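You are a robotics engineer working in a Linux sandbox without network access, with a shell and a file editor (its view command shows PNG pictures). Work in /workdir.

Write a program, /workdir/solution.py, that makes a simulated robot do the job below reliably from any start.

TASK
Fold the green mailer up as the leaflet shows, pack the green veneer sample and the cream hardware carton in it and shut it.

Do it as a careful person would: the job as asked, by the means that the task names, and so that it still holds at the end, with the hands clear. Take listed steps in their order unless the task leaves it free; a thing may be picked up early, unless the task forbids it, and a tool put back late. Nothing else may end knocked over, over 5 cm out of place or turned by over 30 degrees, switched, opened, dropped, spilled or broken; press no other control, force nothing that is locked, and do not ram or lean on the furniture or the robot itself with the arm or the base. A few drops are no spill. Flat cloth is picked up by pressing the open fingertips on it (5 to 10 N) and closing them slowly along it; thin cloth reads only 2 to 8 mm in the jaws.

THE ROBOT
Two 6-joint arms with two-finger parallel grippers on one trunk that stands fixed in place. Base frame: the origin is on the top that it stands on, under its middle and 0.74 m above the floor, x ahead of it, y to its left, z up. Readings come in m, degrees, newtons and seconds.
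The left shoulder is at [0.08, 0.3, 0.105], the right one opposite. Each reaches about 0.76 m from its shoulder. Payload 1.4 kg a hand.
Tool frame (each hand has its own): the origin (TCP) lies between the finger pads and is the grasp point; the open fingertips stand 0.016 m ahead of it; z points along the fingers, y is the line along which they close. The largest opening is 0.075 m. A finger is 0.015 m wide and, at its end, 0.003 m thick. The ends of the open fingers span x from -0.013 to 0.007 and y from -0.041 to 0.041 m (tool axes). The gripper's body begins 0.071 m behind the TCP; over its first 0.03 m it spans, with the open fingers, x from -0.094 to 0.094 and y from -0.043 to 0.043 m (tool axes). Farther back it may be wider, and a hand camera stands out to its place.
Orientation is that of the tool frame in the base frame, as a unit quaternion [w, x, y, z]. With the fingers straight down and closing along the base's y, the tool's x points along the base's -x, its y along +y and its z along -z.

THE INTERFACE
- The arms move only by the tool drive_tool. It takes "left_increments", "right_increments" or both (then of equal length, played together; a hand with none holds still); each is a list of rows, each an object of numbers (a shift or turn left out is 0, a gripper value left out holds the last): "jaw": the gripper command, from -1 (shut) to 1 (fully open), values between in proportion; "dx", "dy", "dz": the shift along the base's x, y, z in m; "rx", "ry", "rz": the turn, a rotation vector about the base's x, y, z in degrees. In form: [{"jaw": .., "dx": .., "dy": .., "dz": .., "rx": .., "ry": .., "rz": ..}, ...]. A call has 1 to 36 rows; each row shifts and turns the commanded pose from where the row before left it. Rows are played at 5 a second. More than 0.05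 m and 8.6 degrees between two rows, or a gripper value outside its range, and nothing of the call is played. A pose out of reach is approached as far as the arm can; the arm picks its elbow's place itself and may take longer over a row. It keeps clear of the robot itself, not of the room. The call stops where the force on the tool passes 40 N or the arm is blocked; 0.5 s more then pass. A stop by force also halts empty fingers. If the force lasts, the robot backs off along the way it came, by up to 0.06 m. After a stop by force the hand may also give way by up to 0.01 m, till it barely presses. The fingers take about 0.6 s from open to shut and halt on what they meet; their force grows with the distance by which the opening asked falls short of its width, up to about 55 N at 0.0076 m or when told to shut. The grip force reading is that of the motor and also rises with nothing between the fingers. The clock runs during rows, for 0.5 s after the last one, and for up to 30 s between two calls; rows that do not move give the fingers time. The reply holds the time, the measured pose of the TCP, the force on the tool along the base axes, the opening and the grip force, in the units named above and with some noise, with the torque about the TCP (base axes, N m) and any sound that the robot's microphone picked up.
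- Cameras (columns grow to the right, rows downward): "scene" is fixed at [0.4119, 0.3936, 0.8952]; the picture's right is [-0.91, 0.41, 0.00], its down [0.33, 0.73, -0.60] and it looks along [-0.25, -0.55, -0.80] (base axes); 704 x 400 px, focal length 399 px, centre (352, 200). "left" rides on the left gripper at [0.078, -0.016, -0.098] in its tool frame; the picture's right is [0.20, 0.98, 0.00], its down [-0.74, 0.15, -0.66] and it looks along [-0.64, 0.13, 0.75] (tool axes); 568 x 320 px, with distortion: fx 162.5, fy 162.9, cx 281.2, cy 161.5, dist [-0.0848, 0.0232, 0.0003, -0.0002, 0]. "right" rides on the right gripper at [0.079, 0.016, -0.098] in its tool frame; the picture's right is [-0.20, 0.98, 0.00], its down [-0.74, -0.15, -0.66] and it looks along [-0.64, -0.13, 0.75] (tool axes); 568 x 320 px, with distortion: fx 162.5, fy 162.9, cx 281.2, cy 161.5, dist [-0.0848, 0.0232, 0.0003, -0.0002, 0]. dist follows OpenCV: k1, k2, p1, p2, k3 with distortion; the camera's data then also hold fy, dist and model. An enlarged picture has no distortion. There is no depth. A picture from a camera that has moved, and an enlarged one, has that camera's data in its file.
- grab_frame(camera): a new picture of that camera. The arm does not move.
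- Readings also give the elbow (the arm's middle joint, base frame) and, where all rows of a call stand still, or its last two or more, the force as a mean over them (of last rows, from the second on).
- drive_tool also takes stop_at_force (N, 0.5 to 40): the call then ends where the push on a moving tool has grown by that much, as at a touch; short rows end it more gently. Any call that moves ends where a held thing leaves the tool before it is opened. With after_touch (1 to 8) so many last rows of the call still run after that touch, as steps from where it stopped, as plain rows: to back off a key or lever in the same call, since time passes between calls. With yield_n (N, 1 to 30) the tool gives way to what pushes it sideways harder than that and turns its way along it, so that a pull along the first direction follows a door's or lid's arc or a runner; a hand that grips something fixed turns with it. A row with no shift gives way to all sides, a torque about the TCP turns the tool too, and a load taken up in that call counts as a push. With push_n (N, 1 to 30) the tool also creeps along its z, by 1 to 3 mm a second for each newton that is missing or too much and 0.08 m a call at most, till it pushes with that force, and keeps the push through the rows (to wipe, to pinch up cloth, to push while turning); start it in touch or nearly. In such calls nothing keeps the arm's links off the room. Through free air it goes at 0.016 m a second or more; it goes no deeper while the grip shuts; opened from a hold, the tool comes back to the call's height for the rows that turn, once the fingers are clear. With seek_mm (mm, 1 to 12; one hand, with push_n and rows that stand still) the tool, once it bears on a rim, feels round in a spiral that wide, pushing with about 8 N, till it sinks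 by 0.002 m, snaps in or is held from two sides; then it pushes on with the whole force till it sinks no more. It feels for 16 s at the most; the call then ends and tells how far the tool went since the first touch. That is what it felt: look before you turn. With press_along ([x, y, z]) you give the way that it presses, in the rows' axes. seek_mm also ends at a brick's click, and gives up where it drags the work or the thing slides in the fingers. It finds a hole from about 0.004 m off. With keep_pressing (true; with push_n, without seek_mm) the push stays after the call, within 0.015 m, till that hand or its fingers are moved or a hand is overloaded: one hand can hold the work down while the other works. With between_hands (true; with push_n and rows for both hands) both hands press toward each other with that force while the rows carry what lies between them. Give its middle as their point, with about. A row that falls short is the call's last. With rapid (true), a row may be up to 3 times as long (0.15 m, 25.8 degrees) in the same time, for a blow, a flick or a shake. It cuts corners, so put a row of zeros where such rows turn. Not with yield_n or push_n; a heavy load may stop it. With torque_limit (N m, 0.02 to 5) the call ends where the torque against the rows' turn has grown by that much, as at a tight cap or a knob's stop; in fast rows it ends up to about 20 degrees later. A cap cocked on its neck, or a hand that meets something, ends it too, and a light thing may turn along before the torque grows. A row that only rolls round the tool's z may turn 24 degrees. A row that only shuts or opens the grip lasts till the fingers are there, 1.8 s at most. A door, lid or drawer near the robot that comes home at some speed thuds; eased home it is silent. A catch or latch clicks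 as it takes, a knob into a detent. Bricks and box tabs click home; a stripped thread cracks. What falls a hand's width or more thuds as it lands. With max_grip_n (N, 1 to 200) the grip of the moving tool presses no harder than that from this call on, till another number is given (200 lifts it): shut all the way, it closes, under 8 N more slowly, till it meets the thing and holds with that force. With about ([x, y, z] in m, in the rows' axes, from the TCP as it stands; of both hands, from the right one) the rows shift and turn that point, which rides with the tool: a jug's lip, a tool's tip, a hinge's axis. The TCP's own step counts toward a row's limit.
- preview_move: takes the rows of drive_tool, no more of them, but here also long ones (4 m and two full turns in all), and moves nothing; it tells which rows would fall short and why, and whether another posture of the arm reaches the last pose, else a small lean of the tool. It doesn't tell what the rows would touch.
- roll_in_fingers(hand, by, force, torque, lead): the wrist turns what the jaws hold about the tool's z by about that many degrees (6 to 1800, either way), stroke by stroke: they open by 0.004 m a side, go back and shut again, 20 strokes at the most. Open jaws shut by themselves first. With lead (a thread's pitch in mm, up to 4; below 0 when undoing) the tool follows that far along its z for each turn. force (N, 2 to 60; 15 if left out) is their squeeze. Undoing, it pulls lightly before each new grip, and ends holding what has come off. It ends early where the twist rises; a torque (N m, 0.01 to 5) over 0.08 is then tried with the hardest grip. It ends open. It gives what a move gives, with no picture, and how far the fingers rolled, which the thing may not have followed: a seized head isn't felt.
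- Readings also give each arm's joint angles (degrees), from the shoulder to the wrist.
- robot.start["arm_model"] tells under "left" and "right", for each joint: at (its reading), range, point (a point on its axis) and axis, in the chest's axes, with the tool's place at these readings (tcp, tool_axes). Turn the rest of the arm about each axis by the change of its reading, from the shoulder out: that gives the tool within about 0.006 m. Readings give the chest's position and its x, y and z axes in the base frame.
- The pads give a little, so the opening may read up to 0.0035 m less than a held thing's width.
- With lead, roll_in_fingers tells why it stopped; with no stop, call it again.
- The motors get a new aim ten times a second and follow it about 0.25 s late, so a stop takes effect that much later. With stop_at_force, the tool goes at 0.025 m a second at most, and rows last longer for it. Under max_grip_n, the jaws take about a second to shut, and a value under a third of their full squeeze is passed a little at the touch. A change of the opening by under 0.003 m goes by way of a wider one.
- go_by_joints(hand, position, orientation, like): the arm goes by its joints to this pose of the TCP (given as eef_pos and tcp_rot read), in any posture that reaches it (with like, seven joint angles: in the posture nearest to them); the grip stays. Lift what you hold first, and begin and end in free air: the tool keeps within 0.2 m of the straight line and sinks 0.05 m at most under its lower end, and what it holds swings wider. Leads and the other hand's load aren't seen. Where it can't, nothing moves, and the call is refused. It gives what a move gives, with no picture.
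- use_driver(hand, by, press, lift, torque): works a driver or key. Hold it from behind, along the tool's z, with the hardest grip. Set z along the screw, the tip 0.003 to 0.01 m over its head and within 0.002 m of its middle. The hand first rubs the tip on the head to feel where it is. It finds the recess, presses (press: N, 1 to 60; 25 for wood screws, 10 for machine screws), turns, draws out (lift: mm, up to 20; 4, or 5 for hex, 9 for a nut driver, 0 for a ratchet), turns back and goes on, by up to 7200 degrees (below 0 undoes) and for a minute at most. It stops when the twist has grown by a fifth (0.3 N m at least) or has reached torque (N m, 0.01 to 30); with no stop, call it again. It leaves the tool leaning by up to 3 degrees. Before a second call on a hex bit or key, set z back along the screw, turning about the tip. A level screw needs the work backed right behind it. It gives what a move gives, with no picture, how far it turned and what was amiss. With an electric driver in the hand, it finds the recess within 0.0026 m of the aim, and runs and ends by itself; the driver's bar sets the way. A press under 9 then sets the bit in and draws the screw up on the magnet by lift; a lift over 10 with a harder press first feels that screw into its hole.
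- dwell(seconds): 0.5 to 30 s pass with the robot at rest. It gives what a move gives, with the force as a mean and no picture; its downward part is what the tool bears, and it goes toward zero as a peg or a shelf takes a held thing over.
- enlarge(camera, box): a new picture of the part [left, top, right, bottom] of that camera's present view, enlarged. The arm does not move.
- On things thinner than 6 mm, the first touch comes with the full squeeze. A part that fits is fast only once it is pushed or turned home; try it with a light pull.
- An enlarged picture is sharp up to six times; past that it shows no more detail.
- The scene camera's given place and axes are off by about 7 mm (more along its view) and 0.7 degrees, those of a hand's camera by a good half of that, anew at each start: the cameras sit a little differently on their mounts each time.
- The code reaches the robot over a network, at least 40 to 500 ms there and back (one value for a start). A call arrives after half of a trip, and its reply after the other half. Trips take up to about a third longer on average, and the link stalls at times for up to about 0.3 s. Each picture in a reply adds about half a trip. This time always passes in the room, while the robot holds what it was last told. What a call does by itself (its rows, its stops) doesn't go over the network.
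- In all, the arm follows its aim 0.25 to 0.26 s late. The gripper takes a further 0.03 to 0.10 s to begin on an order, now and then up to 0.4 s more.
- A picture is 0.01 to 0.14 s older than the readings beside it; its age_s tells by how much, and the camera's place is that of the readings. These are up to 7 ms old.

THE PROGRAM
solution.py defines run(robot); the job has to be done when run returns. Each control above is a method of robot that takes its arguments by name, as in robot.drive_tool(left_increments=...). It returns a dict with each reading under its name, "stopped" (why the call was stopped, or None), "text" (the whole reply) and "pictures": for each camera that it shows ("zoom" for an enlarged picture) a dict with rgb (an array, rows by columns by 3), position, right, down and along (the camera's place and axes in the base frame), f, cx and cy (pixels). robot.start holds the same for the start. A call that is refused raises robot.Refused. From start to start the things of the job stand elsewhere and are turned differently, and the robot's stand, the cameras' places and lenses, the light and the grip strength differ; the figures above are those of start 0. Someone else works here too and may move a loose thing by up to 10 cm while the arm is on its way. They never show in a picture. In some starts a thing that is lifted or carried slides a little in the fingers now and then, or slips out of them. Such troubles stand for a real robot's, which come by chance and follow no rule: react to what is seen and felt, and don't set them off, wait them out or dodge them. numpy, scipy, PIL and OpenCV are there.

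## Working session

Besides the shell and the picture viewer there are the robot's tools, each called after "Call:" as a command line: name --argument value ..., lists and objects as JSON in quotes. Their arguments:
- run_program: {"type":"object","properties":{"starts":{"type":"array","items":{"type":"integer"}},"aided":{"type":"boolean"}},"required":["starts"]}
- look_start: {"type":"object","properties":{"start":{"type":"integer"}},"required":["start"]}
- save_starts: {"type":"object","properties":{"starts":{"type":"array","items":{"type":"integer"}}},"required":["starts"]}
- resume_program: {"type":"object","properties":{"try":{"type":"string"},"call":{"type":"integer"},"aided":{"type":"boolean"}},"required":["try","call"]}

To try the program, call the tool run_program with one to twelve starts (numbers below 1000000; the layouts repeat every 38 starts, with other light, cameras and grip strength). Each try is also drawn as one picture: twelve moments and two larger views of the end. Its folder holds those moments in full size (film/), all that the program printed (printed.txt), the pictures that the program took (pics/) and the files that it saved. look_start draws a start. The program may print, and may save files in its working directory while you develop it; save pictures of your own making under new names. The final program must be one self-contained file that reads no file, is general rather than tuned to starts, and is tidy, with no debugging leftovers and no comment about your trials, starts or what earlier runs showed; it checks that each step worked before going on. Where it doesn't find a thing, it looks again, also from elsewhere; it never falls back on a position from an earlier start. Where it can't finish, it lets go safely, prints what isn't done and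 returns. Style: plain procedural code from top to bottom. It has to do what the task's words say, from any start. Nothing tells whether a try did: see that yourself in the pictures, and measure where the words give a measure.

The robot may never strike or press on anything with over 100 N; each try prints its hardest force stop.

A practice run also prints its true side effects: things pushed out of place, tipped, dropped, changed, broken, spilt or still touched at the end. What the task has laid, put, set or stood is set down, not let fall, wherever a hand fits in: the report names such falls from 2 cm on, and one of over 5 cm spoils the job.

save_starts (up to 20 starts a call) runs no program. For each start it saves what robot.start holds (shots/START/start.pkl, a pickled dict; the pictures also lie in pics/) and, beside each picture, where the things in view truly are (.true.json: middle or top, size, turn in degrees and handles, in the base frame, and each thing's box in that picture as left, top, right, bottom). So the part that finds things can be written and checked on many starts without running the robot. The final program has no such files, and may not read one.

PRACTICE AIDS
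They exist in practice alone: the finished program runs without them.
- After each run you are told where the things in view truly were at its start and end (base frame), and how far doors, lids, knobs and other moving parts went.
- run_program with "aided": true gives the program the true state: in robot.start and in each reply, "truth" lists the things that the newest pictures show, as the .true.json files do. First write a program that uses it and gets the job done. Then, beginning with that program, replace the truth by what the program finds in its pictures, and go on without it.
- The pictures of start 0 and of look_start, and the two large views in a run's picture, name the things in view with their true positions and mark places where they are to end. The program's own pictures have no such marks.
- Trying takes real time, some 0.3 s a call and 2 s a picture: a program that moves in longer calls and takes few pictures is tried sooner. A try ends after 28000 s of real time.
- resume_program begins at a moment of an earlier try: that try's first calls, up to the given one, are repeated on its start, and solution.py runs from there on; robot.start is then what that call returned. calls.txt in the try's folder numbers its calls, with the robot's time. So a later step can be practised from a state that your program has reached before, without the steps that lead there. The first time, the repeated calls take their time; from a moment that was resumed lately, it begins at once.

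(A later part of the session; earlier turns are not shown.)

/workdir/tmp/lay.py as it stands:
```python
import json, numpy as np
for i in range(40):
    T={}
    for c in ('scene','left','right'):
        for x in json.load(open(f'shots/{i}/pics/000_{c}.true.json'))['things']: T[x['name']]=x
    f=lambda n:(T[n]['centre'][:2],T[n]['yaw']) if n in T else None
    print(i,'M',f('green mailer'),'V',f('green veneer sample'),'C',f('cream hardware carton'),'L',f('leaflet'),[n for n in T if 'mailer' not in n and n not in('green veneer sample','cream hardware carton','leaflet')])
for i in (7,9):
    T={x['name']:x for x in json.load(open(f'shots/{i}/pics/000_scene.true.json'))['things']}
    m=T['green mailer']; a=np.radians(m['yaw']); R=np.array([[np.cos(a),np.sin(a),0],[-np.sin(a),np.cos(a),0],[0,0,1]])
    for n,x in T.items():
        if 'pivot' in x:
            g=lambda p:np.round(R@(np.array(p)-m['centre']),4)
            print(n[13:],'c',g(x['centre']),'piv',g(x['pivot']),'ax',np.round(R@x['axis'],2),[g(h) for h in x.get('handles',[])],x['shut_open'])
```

View /workdir/tmp/a.png

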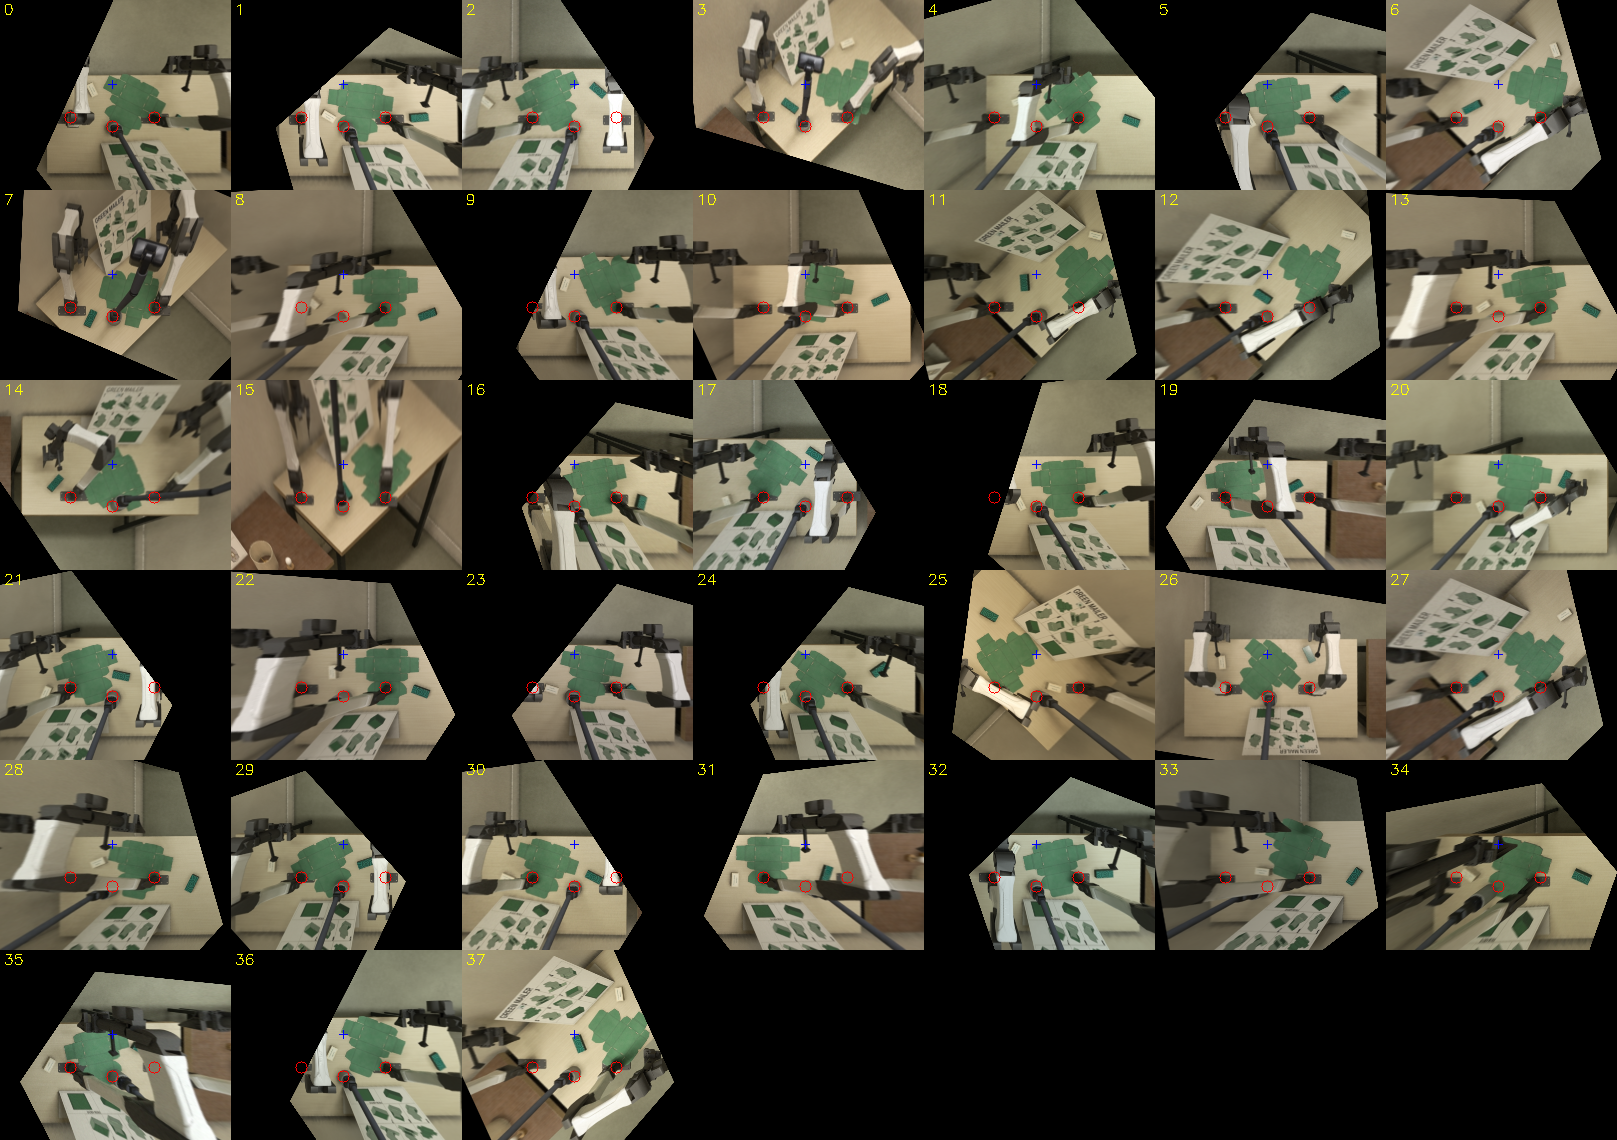

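```bash
cd /workdir
cat > tmp/fg.py <<'E'
import pickle, numpy as np, cv2
O=pickle.load(open('runs/004_start34/out.pkl','rb'))
def pr(c,X):
    d=X-c['position']; z=d@c['along']; x=(d@c['right'])/z; y=(d@c['down'])/z
    if 'dist' in c:
        k=c['dist']; r=x*x+y*y; g=1+k[0]*r+k[1]*r*r; x,y=x*g+2*k[2]*x*y+k[3]*(r+2*x*x),y*g+k[2]*(r+2*y*y)+2*k[3]*x*y
    return (c['cx']-0.5+c['f']*x).astype(np.float32),(c['cy']-0.5+c.get('fy',c['f'])*y).astype(np.float32)
T=[];s=2.5
def tile(o,ax,off,lo,hi):
    n,p,R,c=o; a=np.arange(lo,hi,1/s)/1000; z=np.arange(-130,40,1/s)/1000; A,Zz=np.meshgrid(a,z)
    L=np.stack([A,0*A+off,Zz],-1) if ax=='x' else np.stack([0*A+off,A,Zz],-1)
    im=cv2.remap(c['rgb'],*pr(c,p+L@R.T),cv2.INTER_CUBIC)[...,::-1]; im=(255*(im/255.)**0.6).astype(np.uint8).copy()
    for v in range(-120,121,20):
        for w in range(-120,40,20): cv2.circle(im,(int((v-lo)*s),int((w+130)*s)),2 if v or w else 4,(0,0,255),-1)
    return im
g={o[0]:o for o in O}; H=[o for o in O if o[0]=='hand']
cv2.imwrite('tmp/a.png',np.vstack([np.hstack([tile(g['g4'],'x',-0.0375,-130,110),tile(g['g5'],'x',0,-130,110)]),np.hstack([tile(H[0],'y',0.007,-120,120),tile(H[1],'y',0.007,-120,120)])]))
E
python3 tmp/fg.py
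```

```text
(no output)
```

View /workdir/tmp/a.png

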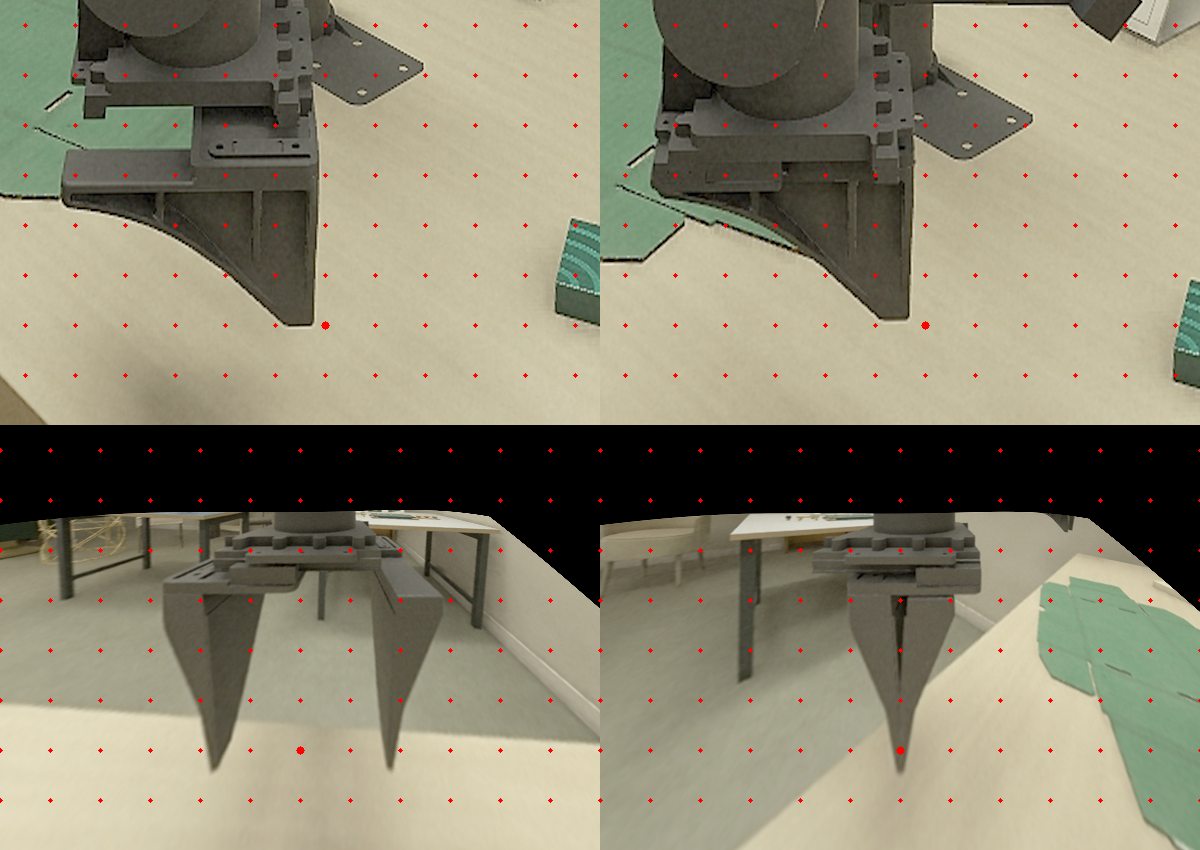

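```bash
cd /workdir; ls; cat dev/kin.py; cat dev/base1.py; cat lg; cat dev/mont.py
```

```text
dev
lg
pics
runs
shots
solution.py
start0
tmp
import numpy as np
from scipy.spatial.transform import Rotation as Ro
SIDE = {'left': 1.0, 'right': -1.0}
PT = np.array([[0.06, 0, 0.064], [0.08, 0, 0.105], [0.08, 0, 0.369], [0.325, 0, 0.429], [0.3645, 0, 0.355], [0.325, 0, 0.3197]])
LO = np.array([-148, -88, 2, -88, 2, -118.]); HI = np.array([173, 118, 175, 88, 178, 118.])
def rot(axis, deg):
    a = np.asarray(axis, float); a = a / np.linalg.norm(a); t = np.radians(deg)
    K = np.array([[0, -a[2], a[1]], [a[2], 0, -a[0]], [-a[1], a[0], 0]])
    return np.eye(3) + np.sin(t) * K + (1 - np.cos(t)) * K @ K
def fk(h, q, frames=False):
    s = SIDE[h]
    ax = np.array([[0, 0, -s], [0, 1, 0], [0, 1, 0], [0, 1, 0], [s, 0, 0], [0, 0, s]], float)
    pt = PT + [0, 0.3 * s, 0]; q0 = [0, 0, 90, 90, 90, 0]
    R = np.eye(3); t = np.zeros(3); F = []
    for j in range(6):
        Rj = rot(ax[j], q[j] - q0[j])
        F.append((R @ pt[j] + t, R @ ax[j]))
        t = R @ (pt[j] - Rj @ pt[j]) + t; R = R @ Rj
    p = R @ [0.281, 0.3 * s, 0.1887] + t; Rt = R @ np.diag([-1., 1, -1])
    return (p, Rt, F) if frames else (p, Rt)
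def ik(h, p, R):
    """closed form, elbow up; returns q (deg) and the smallest margin to a limit (deg)"""
    s = SIDE[h]
    w = p + R @ [-0.044, 0, -0.1663] - [0.06, 0.3 * s, 0.105]
    az = np.arctan2(w[1], w[0])
    M = rot([0, 0, 1], -np.degrees(az)) @ R @ np.diag([-1., 1, -1])
    b = np.arcsin(np.clip(-M[1, 2], -1, 1)); a = np.arctan2(M[0, 2], M[2, 2]); c = np.arctan2(M[1, 0], M[1, 1])
    r = np.hypot(w[0], w[1]) - 0.02 + 0.074 * np.sin(a); z = w[2] + 0.074 * np.cos(a)
    L1, L2 = 0.264, np.hypot(0.245, 0.06); d = np.hypot(r, z)
    ce = (d * d - L1 * L1 - L2 * L2) / (2 * L1 * L2)
    e = np.arccos(np.clip(ce, -1, 1))
    q2 = np.arctan2(r, z) - np.arctan2(L2 * np.sin(e), L1 + L2 * np.cos(e))
    q3 = e + np.arctan2(0.06, 0.245)
    q = np.degrees([-s * az, q2, q3, a - q2 - q3 + np.pi, np.pi / 2 + s * b, s * c])
    m = min((q - LO).min(), (HI - q).min(), np.degrees(e) - 10)
    if ce > 1: m = min(m, -10 - 300 * (d - L1 - L2))
    return q, m
import time, pickle
from PIL import Image
np.set_printoptions(precision=4,suppress=True,linewidth=150)
LOG=open('log.txt','w')
def log(*a): print(*a,file=LOG); LOG.flush()
G={}
TIP=np.array([-0.003,0,0.016])
def pose(r,h):
    R=Ro.from_quat(r[h+'_tcp_rot'],scalar_first=True).as_matrix(); return np.array(r[h+'_eef_pos']),R
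def tip(h):
    p,R=pose(G['r'],h); return p+R@TIP
def init(robot):
    G['robot']=robot; G['r']=robot.start; G['T']={}; G['pics']=[]
    if 'left_eef_pos' not in G['r']: G['r']=robot.dwell(seconds=0.5)
    upd(robot.start)
    r=robot.grab_frame(camera='scene'); G['scene']=r['pictures']['scene']; upd(r)
    for h in SIDE: G[h]=pose(G['r'],h)
def upd(r):
    G['seen']=set()
    for x in r.get('truth',[]): G['T'][x['name']]=x; G['seen'].add(x['name'])
def box():
    m=G['T']['green mailer']; return np.array(m['centre'][:2]+[0]),rot([0,0,1],m['yaw'])
AB={'front wall':'F','back wall':'B','lid':'L','tuck flap':'T','left front ear':'lfe','right front ear':'rfe','left back ear':'lbe','right back ear':'rbe','left outer wall':'lo','left wall top':'lt','left inner wall':'li','right outer wall':'ro','right wall top':'rt','right inner wall':'ri','left lid wing':'lw','right lid wing':'rw'}
def state():
    m=G['T']['green mailer']
    return 'M%d,%d,%d %d t%d '%(*(round(1000*x) for x in m['centre']),m['yaw'],m['tilt'])+' '.join('%s=%d'%(a,G['T']['green mailer '+n]['now']) for n,a in AB.items() if 'green mailer '+n in G['seen'] and abs(G['T']['green mailer '+n]['now'])>0.4)
def proj(c,p):
    d=np.array(p)-c['position']; z=d@c['along']
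    return np.array([c['cx']+c['f']*(d@c['right'])/z,c['cy']+c['f']*(d@c['down'])/z]),z
def zoom(p,rad,name):
    c=G['scene']; uv,z=proj(c,p); s=rad*c['f']/z
    r=G['robot'].enlarge(camera='scene',box=[int(max(0,uv[0]-s)),int(max(0,uv[1]-s)),int(min(704,uv[0]+s)),int(min(400,uv[1]+s))]); upd(r)
    Image.fromarray(r['pictures']['zoom']['rgb']).save(name+'.png'); G['pics'].append((name,r['pictures']['zoom'],{k:v for k,v in G['r'].items() if k!='pictures'},r.get('truth')))
def grab(c,name):
    r=G['robot'].grab_frame(camera=c); upd(r)
    Image.fromarray(r['pictures'][c]['rgb']).save(name+'.png'); G['pics'].append((name,r['pictures'][c],{k:v for k,v in G['r'].items() if k!='pictures'},r.get('truth')))
def frame(z,x):
    z=np.array(z,float); z/=np.linalg.norm(z); x=np.array(x,float); x=x-z*(x@z); x/=np.linalg.norm(x)
    return np.column_stack([x,np.cross(z,x),z])
KP=np.array([80,80,80,10,10,10.])
Z=np.array([0,0,1.])
def aim(h,p,R,F,tp):
    P=p-R@tp
    if F is None or not np.any(F): return P,R
    q,m=ik(h,P,R); _,_,Fr=fk(h,q,True)
    tau=np.array([np.cross(a,p-o)@F for o,a in Fr])
    return fk(h,q+np.degrees(tau/KP))
def go(h,p=None,R=None,jaw=None,v=0.03,tag=None,hold=0,F=None,tp=None,path=None,**k):
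    tp=G.get(h+'tp',TIP) if tp is None else np.array(tp); G[h+'tp']=tp
    P0,R0,F0=G.get(h+'want') or G[h]+(np.zeros(3),)
    t0=P0+R0@tp; last,lastR=G[h]; rows=[]; mm=99
    for p,R,F in path or [(p,R,F)]:
        R=R0 if R is None else R; p=t0 if p is None else np.array(p,float); F=np.zeros(3) if F is None else np.array(F,float)
        rv=Ro.from_matrix(R@R0.T).as_rotvec(degrees=True)
        n=max(1,int(np.ceil(max(np.linalg.norm(p-t0)/v,np.linalg.norm(rv)/7+np.linalg.norm(F-F0)/4))))
        for i in range(1,n+1):
            pi,Ri=aim(h,t0+(p-t0)*i/n,Ro.from_rotvec(rv*i/n,degrees=True).as_matrix()@R0,F0+(F-F0)*i/n,tp)
            d=dict(zip(('dx','dy','dz','rx','ry','rz'),map(float,np.r_[pi-last,Ro.from_matrix(Ri@lastR.T).as_rotvec(degrees=True)]))); last,lastR=pi,Ri
            mm=min(mm,ik(h,pi,Ri)[1])
            if jaw is not None: d['jaw']=jaw
            rows.append(d)
        t0,R0,F0=p,R,F
    rows+=[{'dx':0.0}]*hold
    for i in range(0,len(rows),36):
        r=G['robot'].drive_tool(**{h+'_increments':rows[i:i+36]},**k); G['r']=r; upd(r)
        if r['stopped'] or 'out of reach' in r['text']: break
    G[h]=(last,lastR); G[h+'want']=(p-R@tp,R,F)
    extra=[l for l in r['text'].split('\n') if not any(l.startswith(s) for s in ('time','left_','right_','chest','left joints','right joints'))]
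    if r['stopped'] or 'out of reach' in r['text']: G[h]=pose(r,h); G[h+'want']=None
    c,B=G.get('B0') or box(); Pm,Rm=pose(r,h)
    if tag is not None or extra: log(tag,h[0],'%.0f'%r['time'],'cmd',np.round(1000*B.T@(p-c)).astype(int),'at',np.round(1000*B.T@(Pm+Rm@tp-c),1),'F',np.round(B.T@r.get(h+'_mean force',r[h+'_contact_force']),1),'m%.0f'%mm,state(),*extra)
    return r
def ang(a): return G['T']['green mailer '+[n for n in AB if AB[n]==a][0]]['now']
def W(*p): return G['B0'][0]+G['B0'][1]@np.array(p)
def D(*p): return G['B0'][1]@np.array(p,float)
def done(): pickle.dump(G['pics'],open('pics.pkl','wb'))
def hzoom(h,name,tp=None,s=30):
    c=G.setdefault(h+'cam',G['robot'].start['pictures'].get(h) and (G['robot'].start['pictures'][h],pose(G['robot'].start,h)) or (G['robot'].grab_frame(camera=h)['pictures'][h],pose(G['r'],h)))
    uv,_=proj(c[0],c[1][0]+c[1][1]@(G[h+'tp'] if tp is None else tp))
    r=G['robot'].enlarge(camera=h,box=[int(uv[0]-s),int(uv[1]-s),int(uv[0]+s),int(uv[1]+s)]); upd(r)
    Image.fromarray(r['pictures']['zoom']['rgb'][::-1,::-1]).save(name+'.png'); G['pics'].append((name,r['pictures']['zoom'],{k:v for k,v in G['r'].items() if k!='pictures'},r.get('truth')))
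#!/bin/bash
if [ -z "$1" ] || [ "$1" = "-" ]; then d=$(ls -d /workdir/runs/* | tail -1); else d=$(ls -d /workdir/runs/$(printf %03d $1)_*); fi
sed 's/  */ /g; s/\[ /[/g; s/ \]/]/g' $d/log.txt
import sys, cv2, numpy as np, glob, os
# usage: mont.py [run|-] cols scale names...
d=sys.argv[1]
d=sorted(glob.glob('/workdir/runs/*'))[-1] if d=='-' else glob.glob('/workdir/runs/%03d_*'%int(d))[0]
cols=int(sys.argv[2]); sc=float(sys.argv[3]); ims=[]
for n in sys.argv[4:]:
    for f in sorted(glob.glob(f'{d}/{n}.png')+glob.glob(f'{d}/{n}.jpg')):
        im=cv2.imread(f)
        if im.shape[1]==704 and os.environ.get('CROP','1')=='1': im=im[:,68:636]
        if im.shape[0]==320: im=im[::-1,::-1]
        im=(255*(im/255.)**0.75).astype(np.uint8)
        im=cv2.resize(im,None,fx=sc,fy=sc,interpolation=cv2.INTER_AREA if sc<1 else cv2.INTER_CUBIC)
        cv2.putText(im,os.path.basename(f)[:-4],(3,14),0,0.5,(0,255,255),1); ims.append(im)
w=max(i.shape[1] for i in ims); rows=[]
for k in range(0,len(ims),cols):
    hh=max(i.shape[0] for i in ims[k:k+cols]); R=np.zeros((hh,w*cols,3),np.uint8)
    for j,i in enumerate(ims[k:k+cols]): R[:i.shape[0],j*w:j*w+i.shape[1]]=i
    rows.append(R)
cv2.imwrite('/workdir/tmp/a.png',np.vstack(rows))
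```

```bash
cd /workdir; cat dev/e8.py; ls dev tmp runs; python3 tmp/lay.py
```

```text
def wait(s,tag=''):
    G['r']=G['robot'].dwell(seconds=s); upd(G['r']); log(tag,'wait',s,G['r']['time'],ang('ro'),ang('rt'),ang('ri'),np.round(G['B0'][1].T@G['r']['left_mean force'],2))
def run(robot):
    init(robot); G['B0']=box()
    go('right',W(-0.075,0,0.08),frame(D(0.35,0,-1),D(-1,0,0)),jaw=1)
    go('right',W(-0.075,0,0.02)); go('right',W(-0.075,0,0.008),v=0.005); go('right',F=-20*Z,hold=2,tag='hold')
    S=lambda a:np.sin(np.radians(a)); C=lambda a:np.cos(np.radians(a))
    arc=lambda a,r,dz=0:W(0.0985+r*C(a),0,dz+r*S(a))
    Rt=lambda t:frame(D(-S(t),0,-C(t)),D(0,1,0))
    h='left'; f=4.5
    def attempt(amax):
        go(h,arc(0,0.14,0.03),Rt(-5),jaw=-1)
        go(h,arc(0,0.14,0.001),F=-2*Z,v=0.005)
        go(h,arc(0,0.125,0.001),F=D(-f,0,-2),v=0.003,hold=2)
        go(h,path=[(arc(a,0.124,0.001),Rt(-5-a/3),D(-f*C(a),0,1-f*S(a))) for a in range(8,amax+1,8)],v=0.006,tag='lift')
        go(h,arc(amax,0.15),hold=2,tag='off')
        return ang('ro')
    for amax in (56,56,56):
        a=attempt(amax)
        if a>6: break
    if a>6:
        go(h,arc(3,0.15),Rt(35))
        go(h,arc(4,0.09),v=0.008,tag='in')
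        a0=10
        for a,t in ((55,0.5),(85,0.5),(85,0.5),(85,30),(115,0.5),(145,0.5),(170,0.5),(176,0.5),(176,30)):
            go(h,path=[(arc(x,0.05),Rt(35 if x<100 else 35-(x-100)/3),None) for x in np.linspace(a0,a,12)],v=0.02); wait(t,f'at{a}')
            a0=a*0.35-8
            go(h,path=[(arc(x,0.05),Rt(50 if x<60 else 35),None) for x in np.linspace(a,a0,8)]+[(arc(a0/2,0.1),None,None)],v=0.02); wait(0.5); wait(10)
        wait(30); log(state())
    done()
dev:
base0.py
base1.py
e1.py
e2.py
e3.py
e4.py
e5.py
e6.py
e7.py
e8.py
e9.py
kin.py
mont.py

runs:
003_start33
004_start34
005_start26
006_start26
007_start26
008_start26
009_start26
010_start26
011_start26
012_start26
013_start26
014_start26

tmp:
a.png
fg.py
lay.py
leaf.png
m0.png
m12.png
m18.png
m30.png
m6.png
rect.npy
rect.py
top.py
0 M ([0.224, -0.156], 63.0) V ([0.037, -0.489], 52.0) C ([0.269, 0.15], -154.0) L None []
1 M ([0.195, -0.099], 83.0) V ([0.081, -0.494], 94.0) C ([0.093, 0.128], 59.0) L None []
2 M ([0.264, 0.195], 115.0) V ([0.274, -0.167], -130.0) C ([0.192, 0.609], -129.0) L None []
3 M ([0.244, -0.379], -10.0) V ([0.132, 0.093], -126.0) C ([0.575, -0.309], -67.0) L ([0.492, -0.003], -45.0) []
4 M ([0.228, -0.221], 127.0) V ([0.059, -0.673], 70.0) C ([0.199, 0.119], 112.0) L None []
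5 M ([0.226, -0.077], 98.0) V ([0.245, -0.503], -52.0) C ([0.066, 0.125], -150.0) L None []
6 M ([0.275, -0.36], -12.0) V ([0.165, 0.16], -63.0) C ([0.555, -0.418], 20.0) L None []
7 M ([0.165, -0.179], -14.0) V ([0.0, 0.168], -25.0) C ([0.455, -0.31], 107.0) L ([0.522, -0.041], -49.0) []
8 M ([0.231, -0.314], 92.0) V ([0.041, -0.616], -70.0) C ([0.122, 0.172], -130.0) L None []
9 M ([0.23, -0.164], -157.0) V ([0.022, -0.559], 25.0) C ([0.233, 0.091], 161.0) L None []
10 M ([0.251, -0.143], 79.0) V ([0.121, -0.561], -66.0) C ([0.072, 0.109], 37.0) L None []
11 M ([0.249, -0.355], -47.0) V ([0.239, 0.107], 3.0) C ([0.571, -0.411], 75.0) L None []
12 M ([0.296, -0.371], -30.0) V ([0.148, 0.008], 57.0) C ([0.579, -0.592], 75.0) L ([0.448, 0.032], -39.0) []
13 M ([0.232, -0.247], 100.0) V ([0.052, -0.66], 60.0) C ([0.09, 0.098], 122.0) L None []
14 M ([0.178, -0.039], 23.0) V ([0.149, 0.438], 139.0) C ([0.173, -0.382], 143.0) L ([0.519, 0.05], -90.0) []
15 M ([0.238, -0.322], -41.0) V ([0.117, -0.025], 31.0) C ([0.532, -0.378], 154.0) L None []
16 M ([0.222, -0.151], 102.0) V ([0.04, -0.478], 167.0) C ([0.016, 0.163], -76.0) L None []
17 M ([0.301, 0.198], 56.0) V ([0.368, -0.073], 56.0) C ([0.021, 0.551], -160.0) L None []
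18 M ([0.223, -0.175], 94.0) V ([0.074, -0.481], 42.0) C ([0.038, 0.133], -153.0) L None []
19 M ([0.196, 0.212], 97.0) V ([0.142, -0.175], -59.0) C ([0.019, 0.497], 141.0) L None []
20 M ([0.249, -0.15], 82.0) V ([0.2, -0.476], -27.0) C ([0.003, 0.111], 27.0) L None []
21 M ([0.234, 0.199], 106.0) V ([0.158, -0.056], -103.0) C ([0.043, 0.47], -25.0) L None []
22 M ([0.233, -0.297], 90.0) V ([0.051, -0.54], 70.0) C ([0.19, 0.076], 3.0) L None []
23 M ([0.237, -0.145], 79.0) V ([0.039, -0.449], 41.0) C ([0.056, 0.147], -107.0) L None []
24 M ([0.169, -0.11], 57.0) V ([0.207, -0.512], -55.0) C ([0.017, 0.154], 14.0) L None []
25 M ([0.24, 0.27], -146.0) V ([0.583, 0.35], -120.0) C ([0.071, -0.1], 74.0) L ([0.47, -0.04], -135.0) []
26 M ([0.246, -0.018], 49.0) V ([0.312, -0.277], -155.0) C ([0.254, 0.339], 5.0) L None []
27 M ([0.234, -0.292], -37.0) V ([0.132, 0.125], -51.0) C ([0.58, -0.474], -55.0) L ([0.508, -0.013], -42.0) []
28 M ([0.212, -0.203], 79.0) V ([0.037, -0.57], -27.0) C ([0.19, 0.08], 113.0) L None []
29 M ([0.199, 0.148], 116.0) V ([0.172, -0.171], -71.0) C ([0.158, 0.495], -5.0) L None []
30 M ([0.21, 0.204], 73.0) V ([0.082, -0.135], 63.0) C ([0.069, 0.485], 68.0) L None []
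31 M ([0.237, 0.281], 88.0) V ([0.093, -0.118], 162.0) C ([0.059, 0.525], 177.0) L None []
32 M ([0.211, -0.147], 102.0) V ([0.1, -0.493], -87.0) C ([0.269, 0.149], -29.0) L None []
33 M ([0.341, -0.239], 68.0) V ([0.081, -0.637], -35.0) C ([0.124, -0.012], 82.0) L None []
34 M ([0.225, -0.179], 74.0) V ([0.101, -0.622], 65.0) C ([0.129, 0.117], 53.0) L None []
35 M ([0.209, 0.126], 101.0) V ([0.189, -0.174], -122.0) C ([0.09, 0.465], -30.0) L None []
36 M ([0.282, -0.205], 69.0) V ([0.109, -0.647], 31.0) C ([0.173, 0.097], 154.0) L None []
37 M ([0.236, -0.37], -35.0) V ([0.214, -0.043], 22.0) C ([0.568, -0.326], -171.0) L ([0.566, -0.071], -43.0) []
38 M ([0.224, -0.156], 63.0) V ([0.037, -0.489], 52.0) C ([0.269, 0.15], -154.0) L None []
39 M ([0.195, -0.099], 83.0) V ([0.081, -0.494], 94.0) C ([0.093, 0.128], 59.0) L None []
right inner wall c [ 0.1962 -0.0016  0.    ] piv [ 0.1661 -0.0008  0.    ] ax [-0.01 -1.    0.  ] [array([ 0.2188, -0.0011,  0.    ])] [90.0, 0.0]
right wall top c [ 0.163  -0.0006  0.    ] piv [ 0.1598 -0.0003  0.    ] ax [-0.01 -1.    0.  ] [] [90.0, 0.0]
right outer wall c [ 0.129  -0.0008  0.    ] piv [ 0.099  -0.0001  0.    ] ax [-0.01 -1.    0.  ] [] [90.0, 0.0]
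right front ear c [ 0.1195 -0.0867  0.    ] piv [ 0.0953 -0.0886  0.    ] ax [-0.01 -1.    0.  ] [array([ 0.1392, -0.0828,  0.    ])] [90.0, 0.0]
tuck flap c [0.0016 0.2539 0.    ] piv [0.0011 0.227  0.    ] ax [ 1.   -0.01  0.  ] [array([0.0019, 0.2736, 0.    ])] [90.0, 0.0]
right back ear c [0.1211 0.0848 0.    ] piv [0.0959 0.0868 0.    ] ax [-0.01 -1.    0.  ] [array([0.1405, 0.0814, 0.    ])] [90.0, 0.0]
front wall c [-0.0001 -0.0866  0.    ] piv [-0.0003 -0.0568  0.    ] ax [-1.    0.01  0.  ] [] [90.0, 0.0]
right lid wing c [0.1105 0.1729 0.    ] piv [0.0884 0.1704 0.    ] ax [-0.01 -1.    0.  ] [array([0.1325, 0.1835, 0.    ])] [90.0, 0.0]
lid c [0.0013 0.1724 0.    ] piv [0.0006 0.1176 0.    ] ax [ 1.   -0.01  0.  ] [] [90.0, 0.0]
back wall c [0.001  0.0868 0.    ] piv [0.0003 0.0568 0.    ] ax [ 1.   -0.01  0.  ] [] [90.0, 0.0]
left lid wing c [-0.1083  0.174   0.    ] piv [-0.086   0.1713  0.    ] ax [0.01 1.   0.  ] [array([-0.1296,  0.1851,  0.    ])] [90.0, 0.0]
left lid wing c [-0.1098  0.1737  0.    ] piv [-0.0873  0.1707  0.    ] ax [0. 1. 0.] [array([-0.1312,  0.185 ,  0.    ])] [90.0, 0.0]
left back ear c [-0.12    0.0857  0.    ] piv [-0.0951  0.0882  0.    ] ax [0. 1. 0.] [array([-0.14  ,  0.0822,  0.    ])] [90.0, 0.0]
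lid c [-0.0005  0.1729  0.    ] piv [-1.000e-04  1.174e-01  0.000e+00] ax [ 1. -0.  0.] [] [90.0, 0.0]
tuck flap c [-0.0006  0.2545  0.    ] piv [-0.0003  0.2272  0.    ] ax [ 1. -0.  0.] [array([-0.    ,  0.2738,  0.    ])] [90.0, 0.0]
back wall c [-0.      0.0869  0.    ] piv [0.0001 0.0565 0.    ] ax [ 1. -0.  0.] [] [90.0, 0.0]
left outer wall c [-0.1291  0.0005  0.    ] piv [-0.0986  0.0006  0.    ] ax [0. 1. 0.] [] [90.0, 0.0]
left wall top c [-0.1631 -0.0003  0.    ] piv [-0.1595  0.0004  0.    ] ax [0. 1. 0.] [] [90.0, 0.0]
left inner wall c [-0.1967 -0.0002  0.    ] piv [-1.662e-01 -1.000e-04  0.000e+00] ax [0. 1. 0.] [array([-0.2182,  0.0003,  0.    ])] [90.0, 0.0]
right lid wing c [0.1093 0.173  0.    ] piv [0.0866 0.1707 0.    ] ax [-0. -1.  0.] [array([0.1305, 0.1847, 0.    ])] [90.0, 0.0]
right back ear c [0.1201 0.0859 0.    ] piv [0.0949 0.0879 0.    ] ax [-0. -1.  0.] [array([0.1392, 0.0822, 0.    ])] [90.0, 0.0]
left front ear c [-0.1201 -0.0859  0.    ] piv [-0.0949 -0.0879  0.    ] ax [0. 1. 0.] [array([-0.1401, -0.0818,  0.    ])] [90.0, 0.0]
front wall c [ 0.     -0.0869  0.    ] piv [-0.0001 -0.0565  0.    ] ax [-1.  0.  0.] [] [90.0, 0.0]
```

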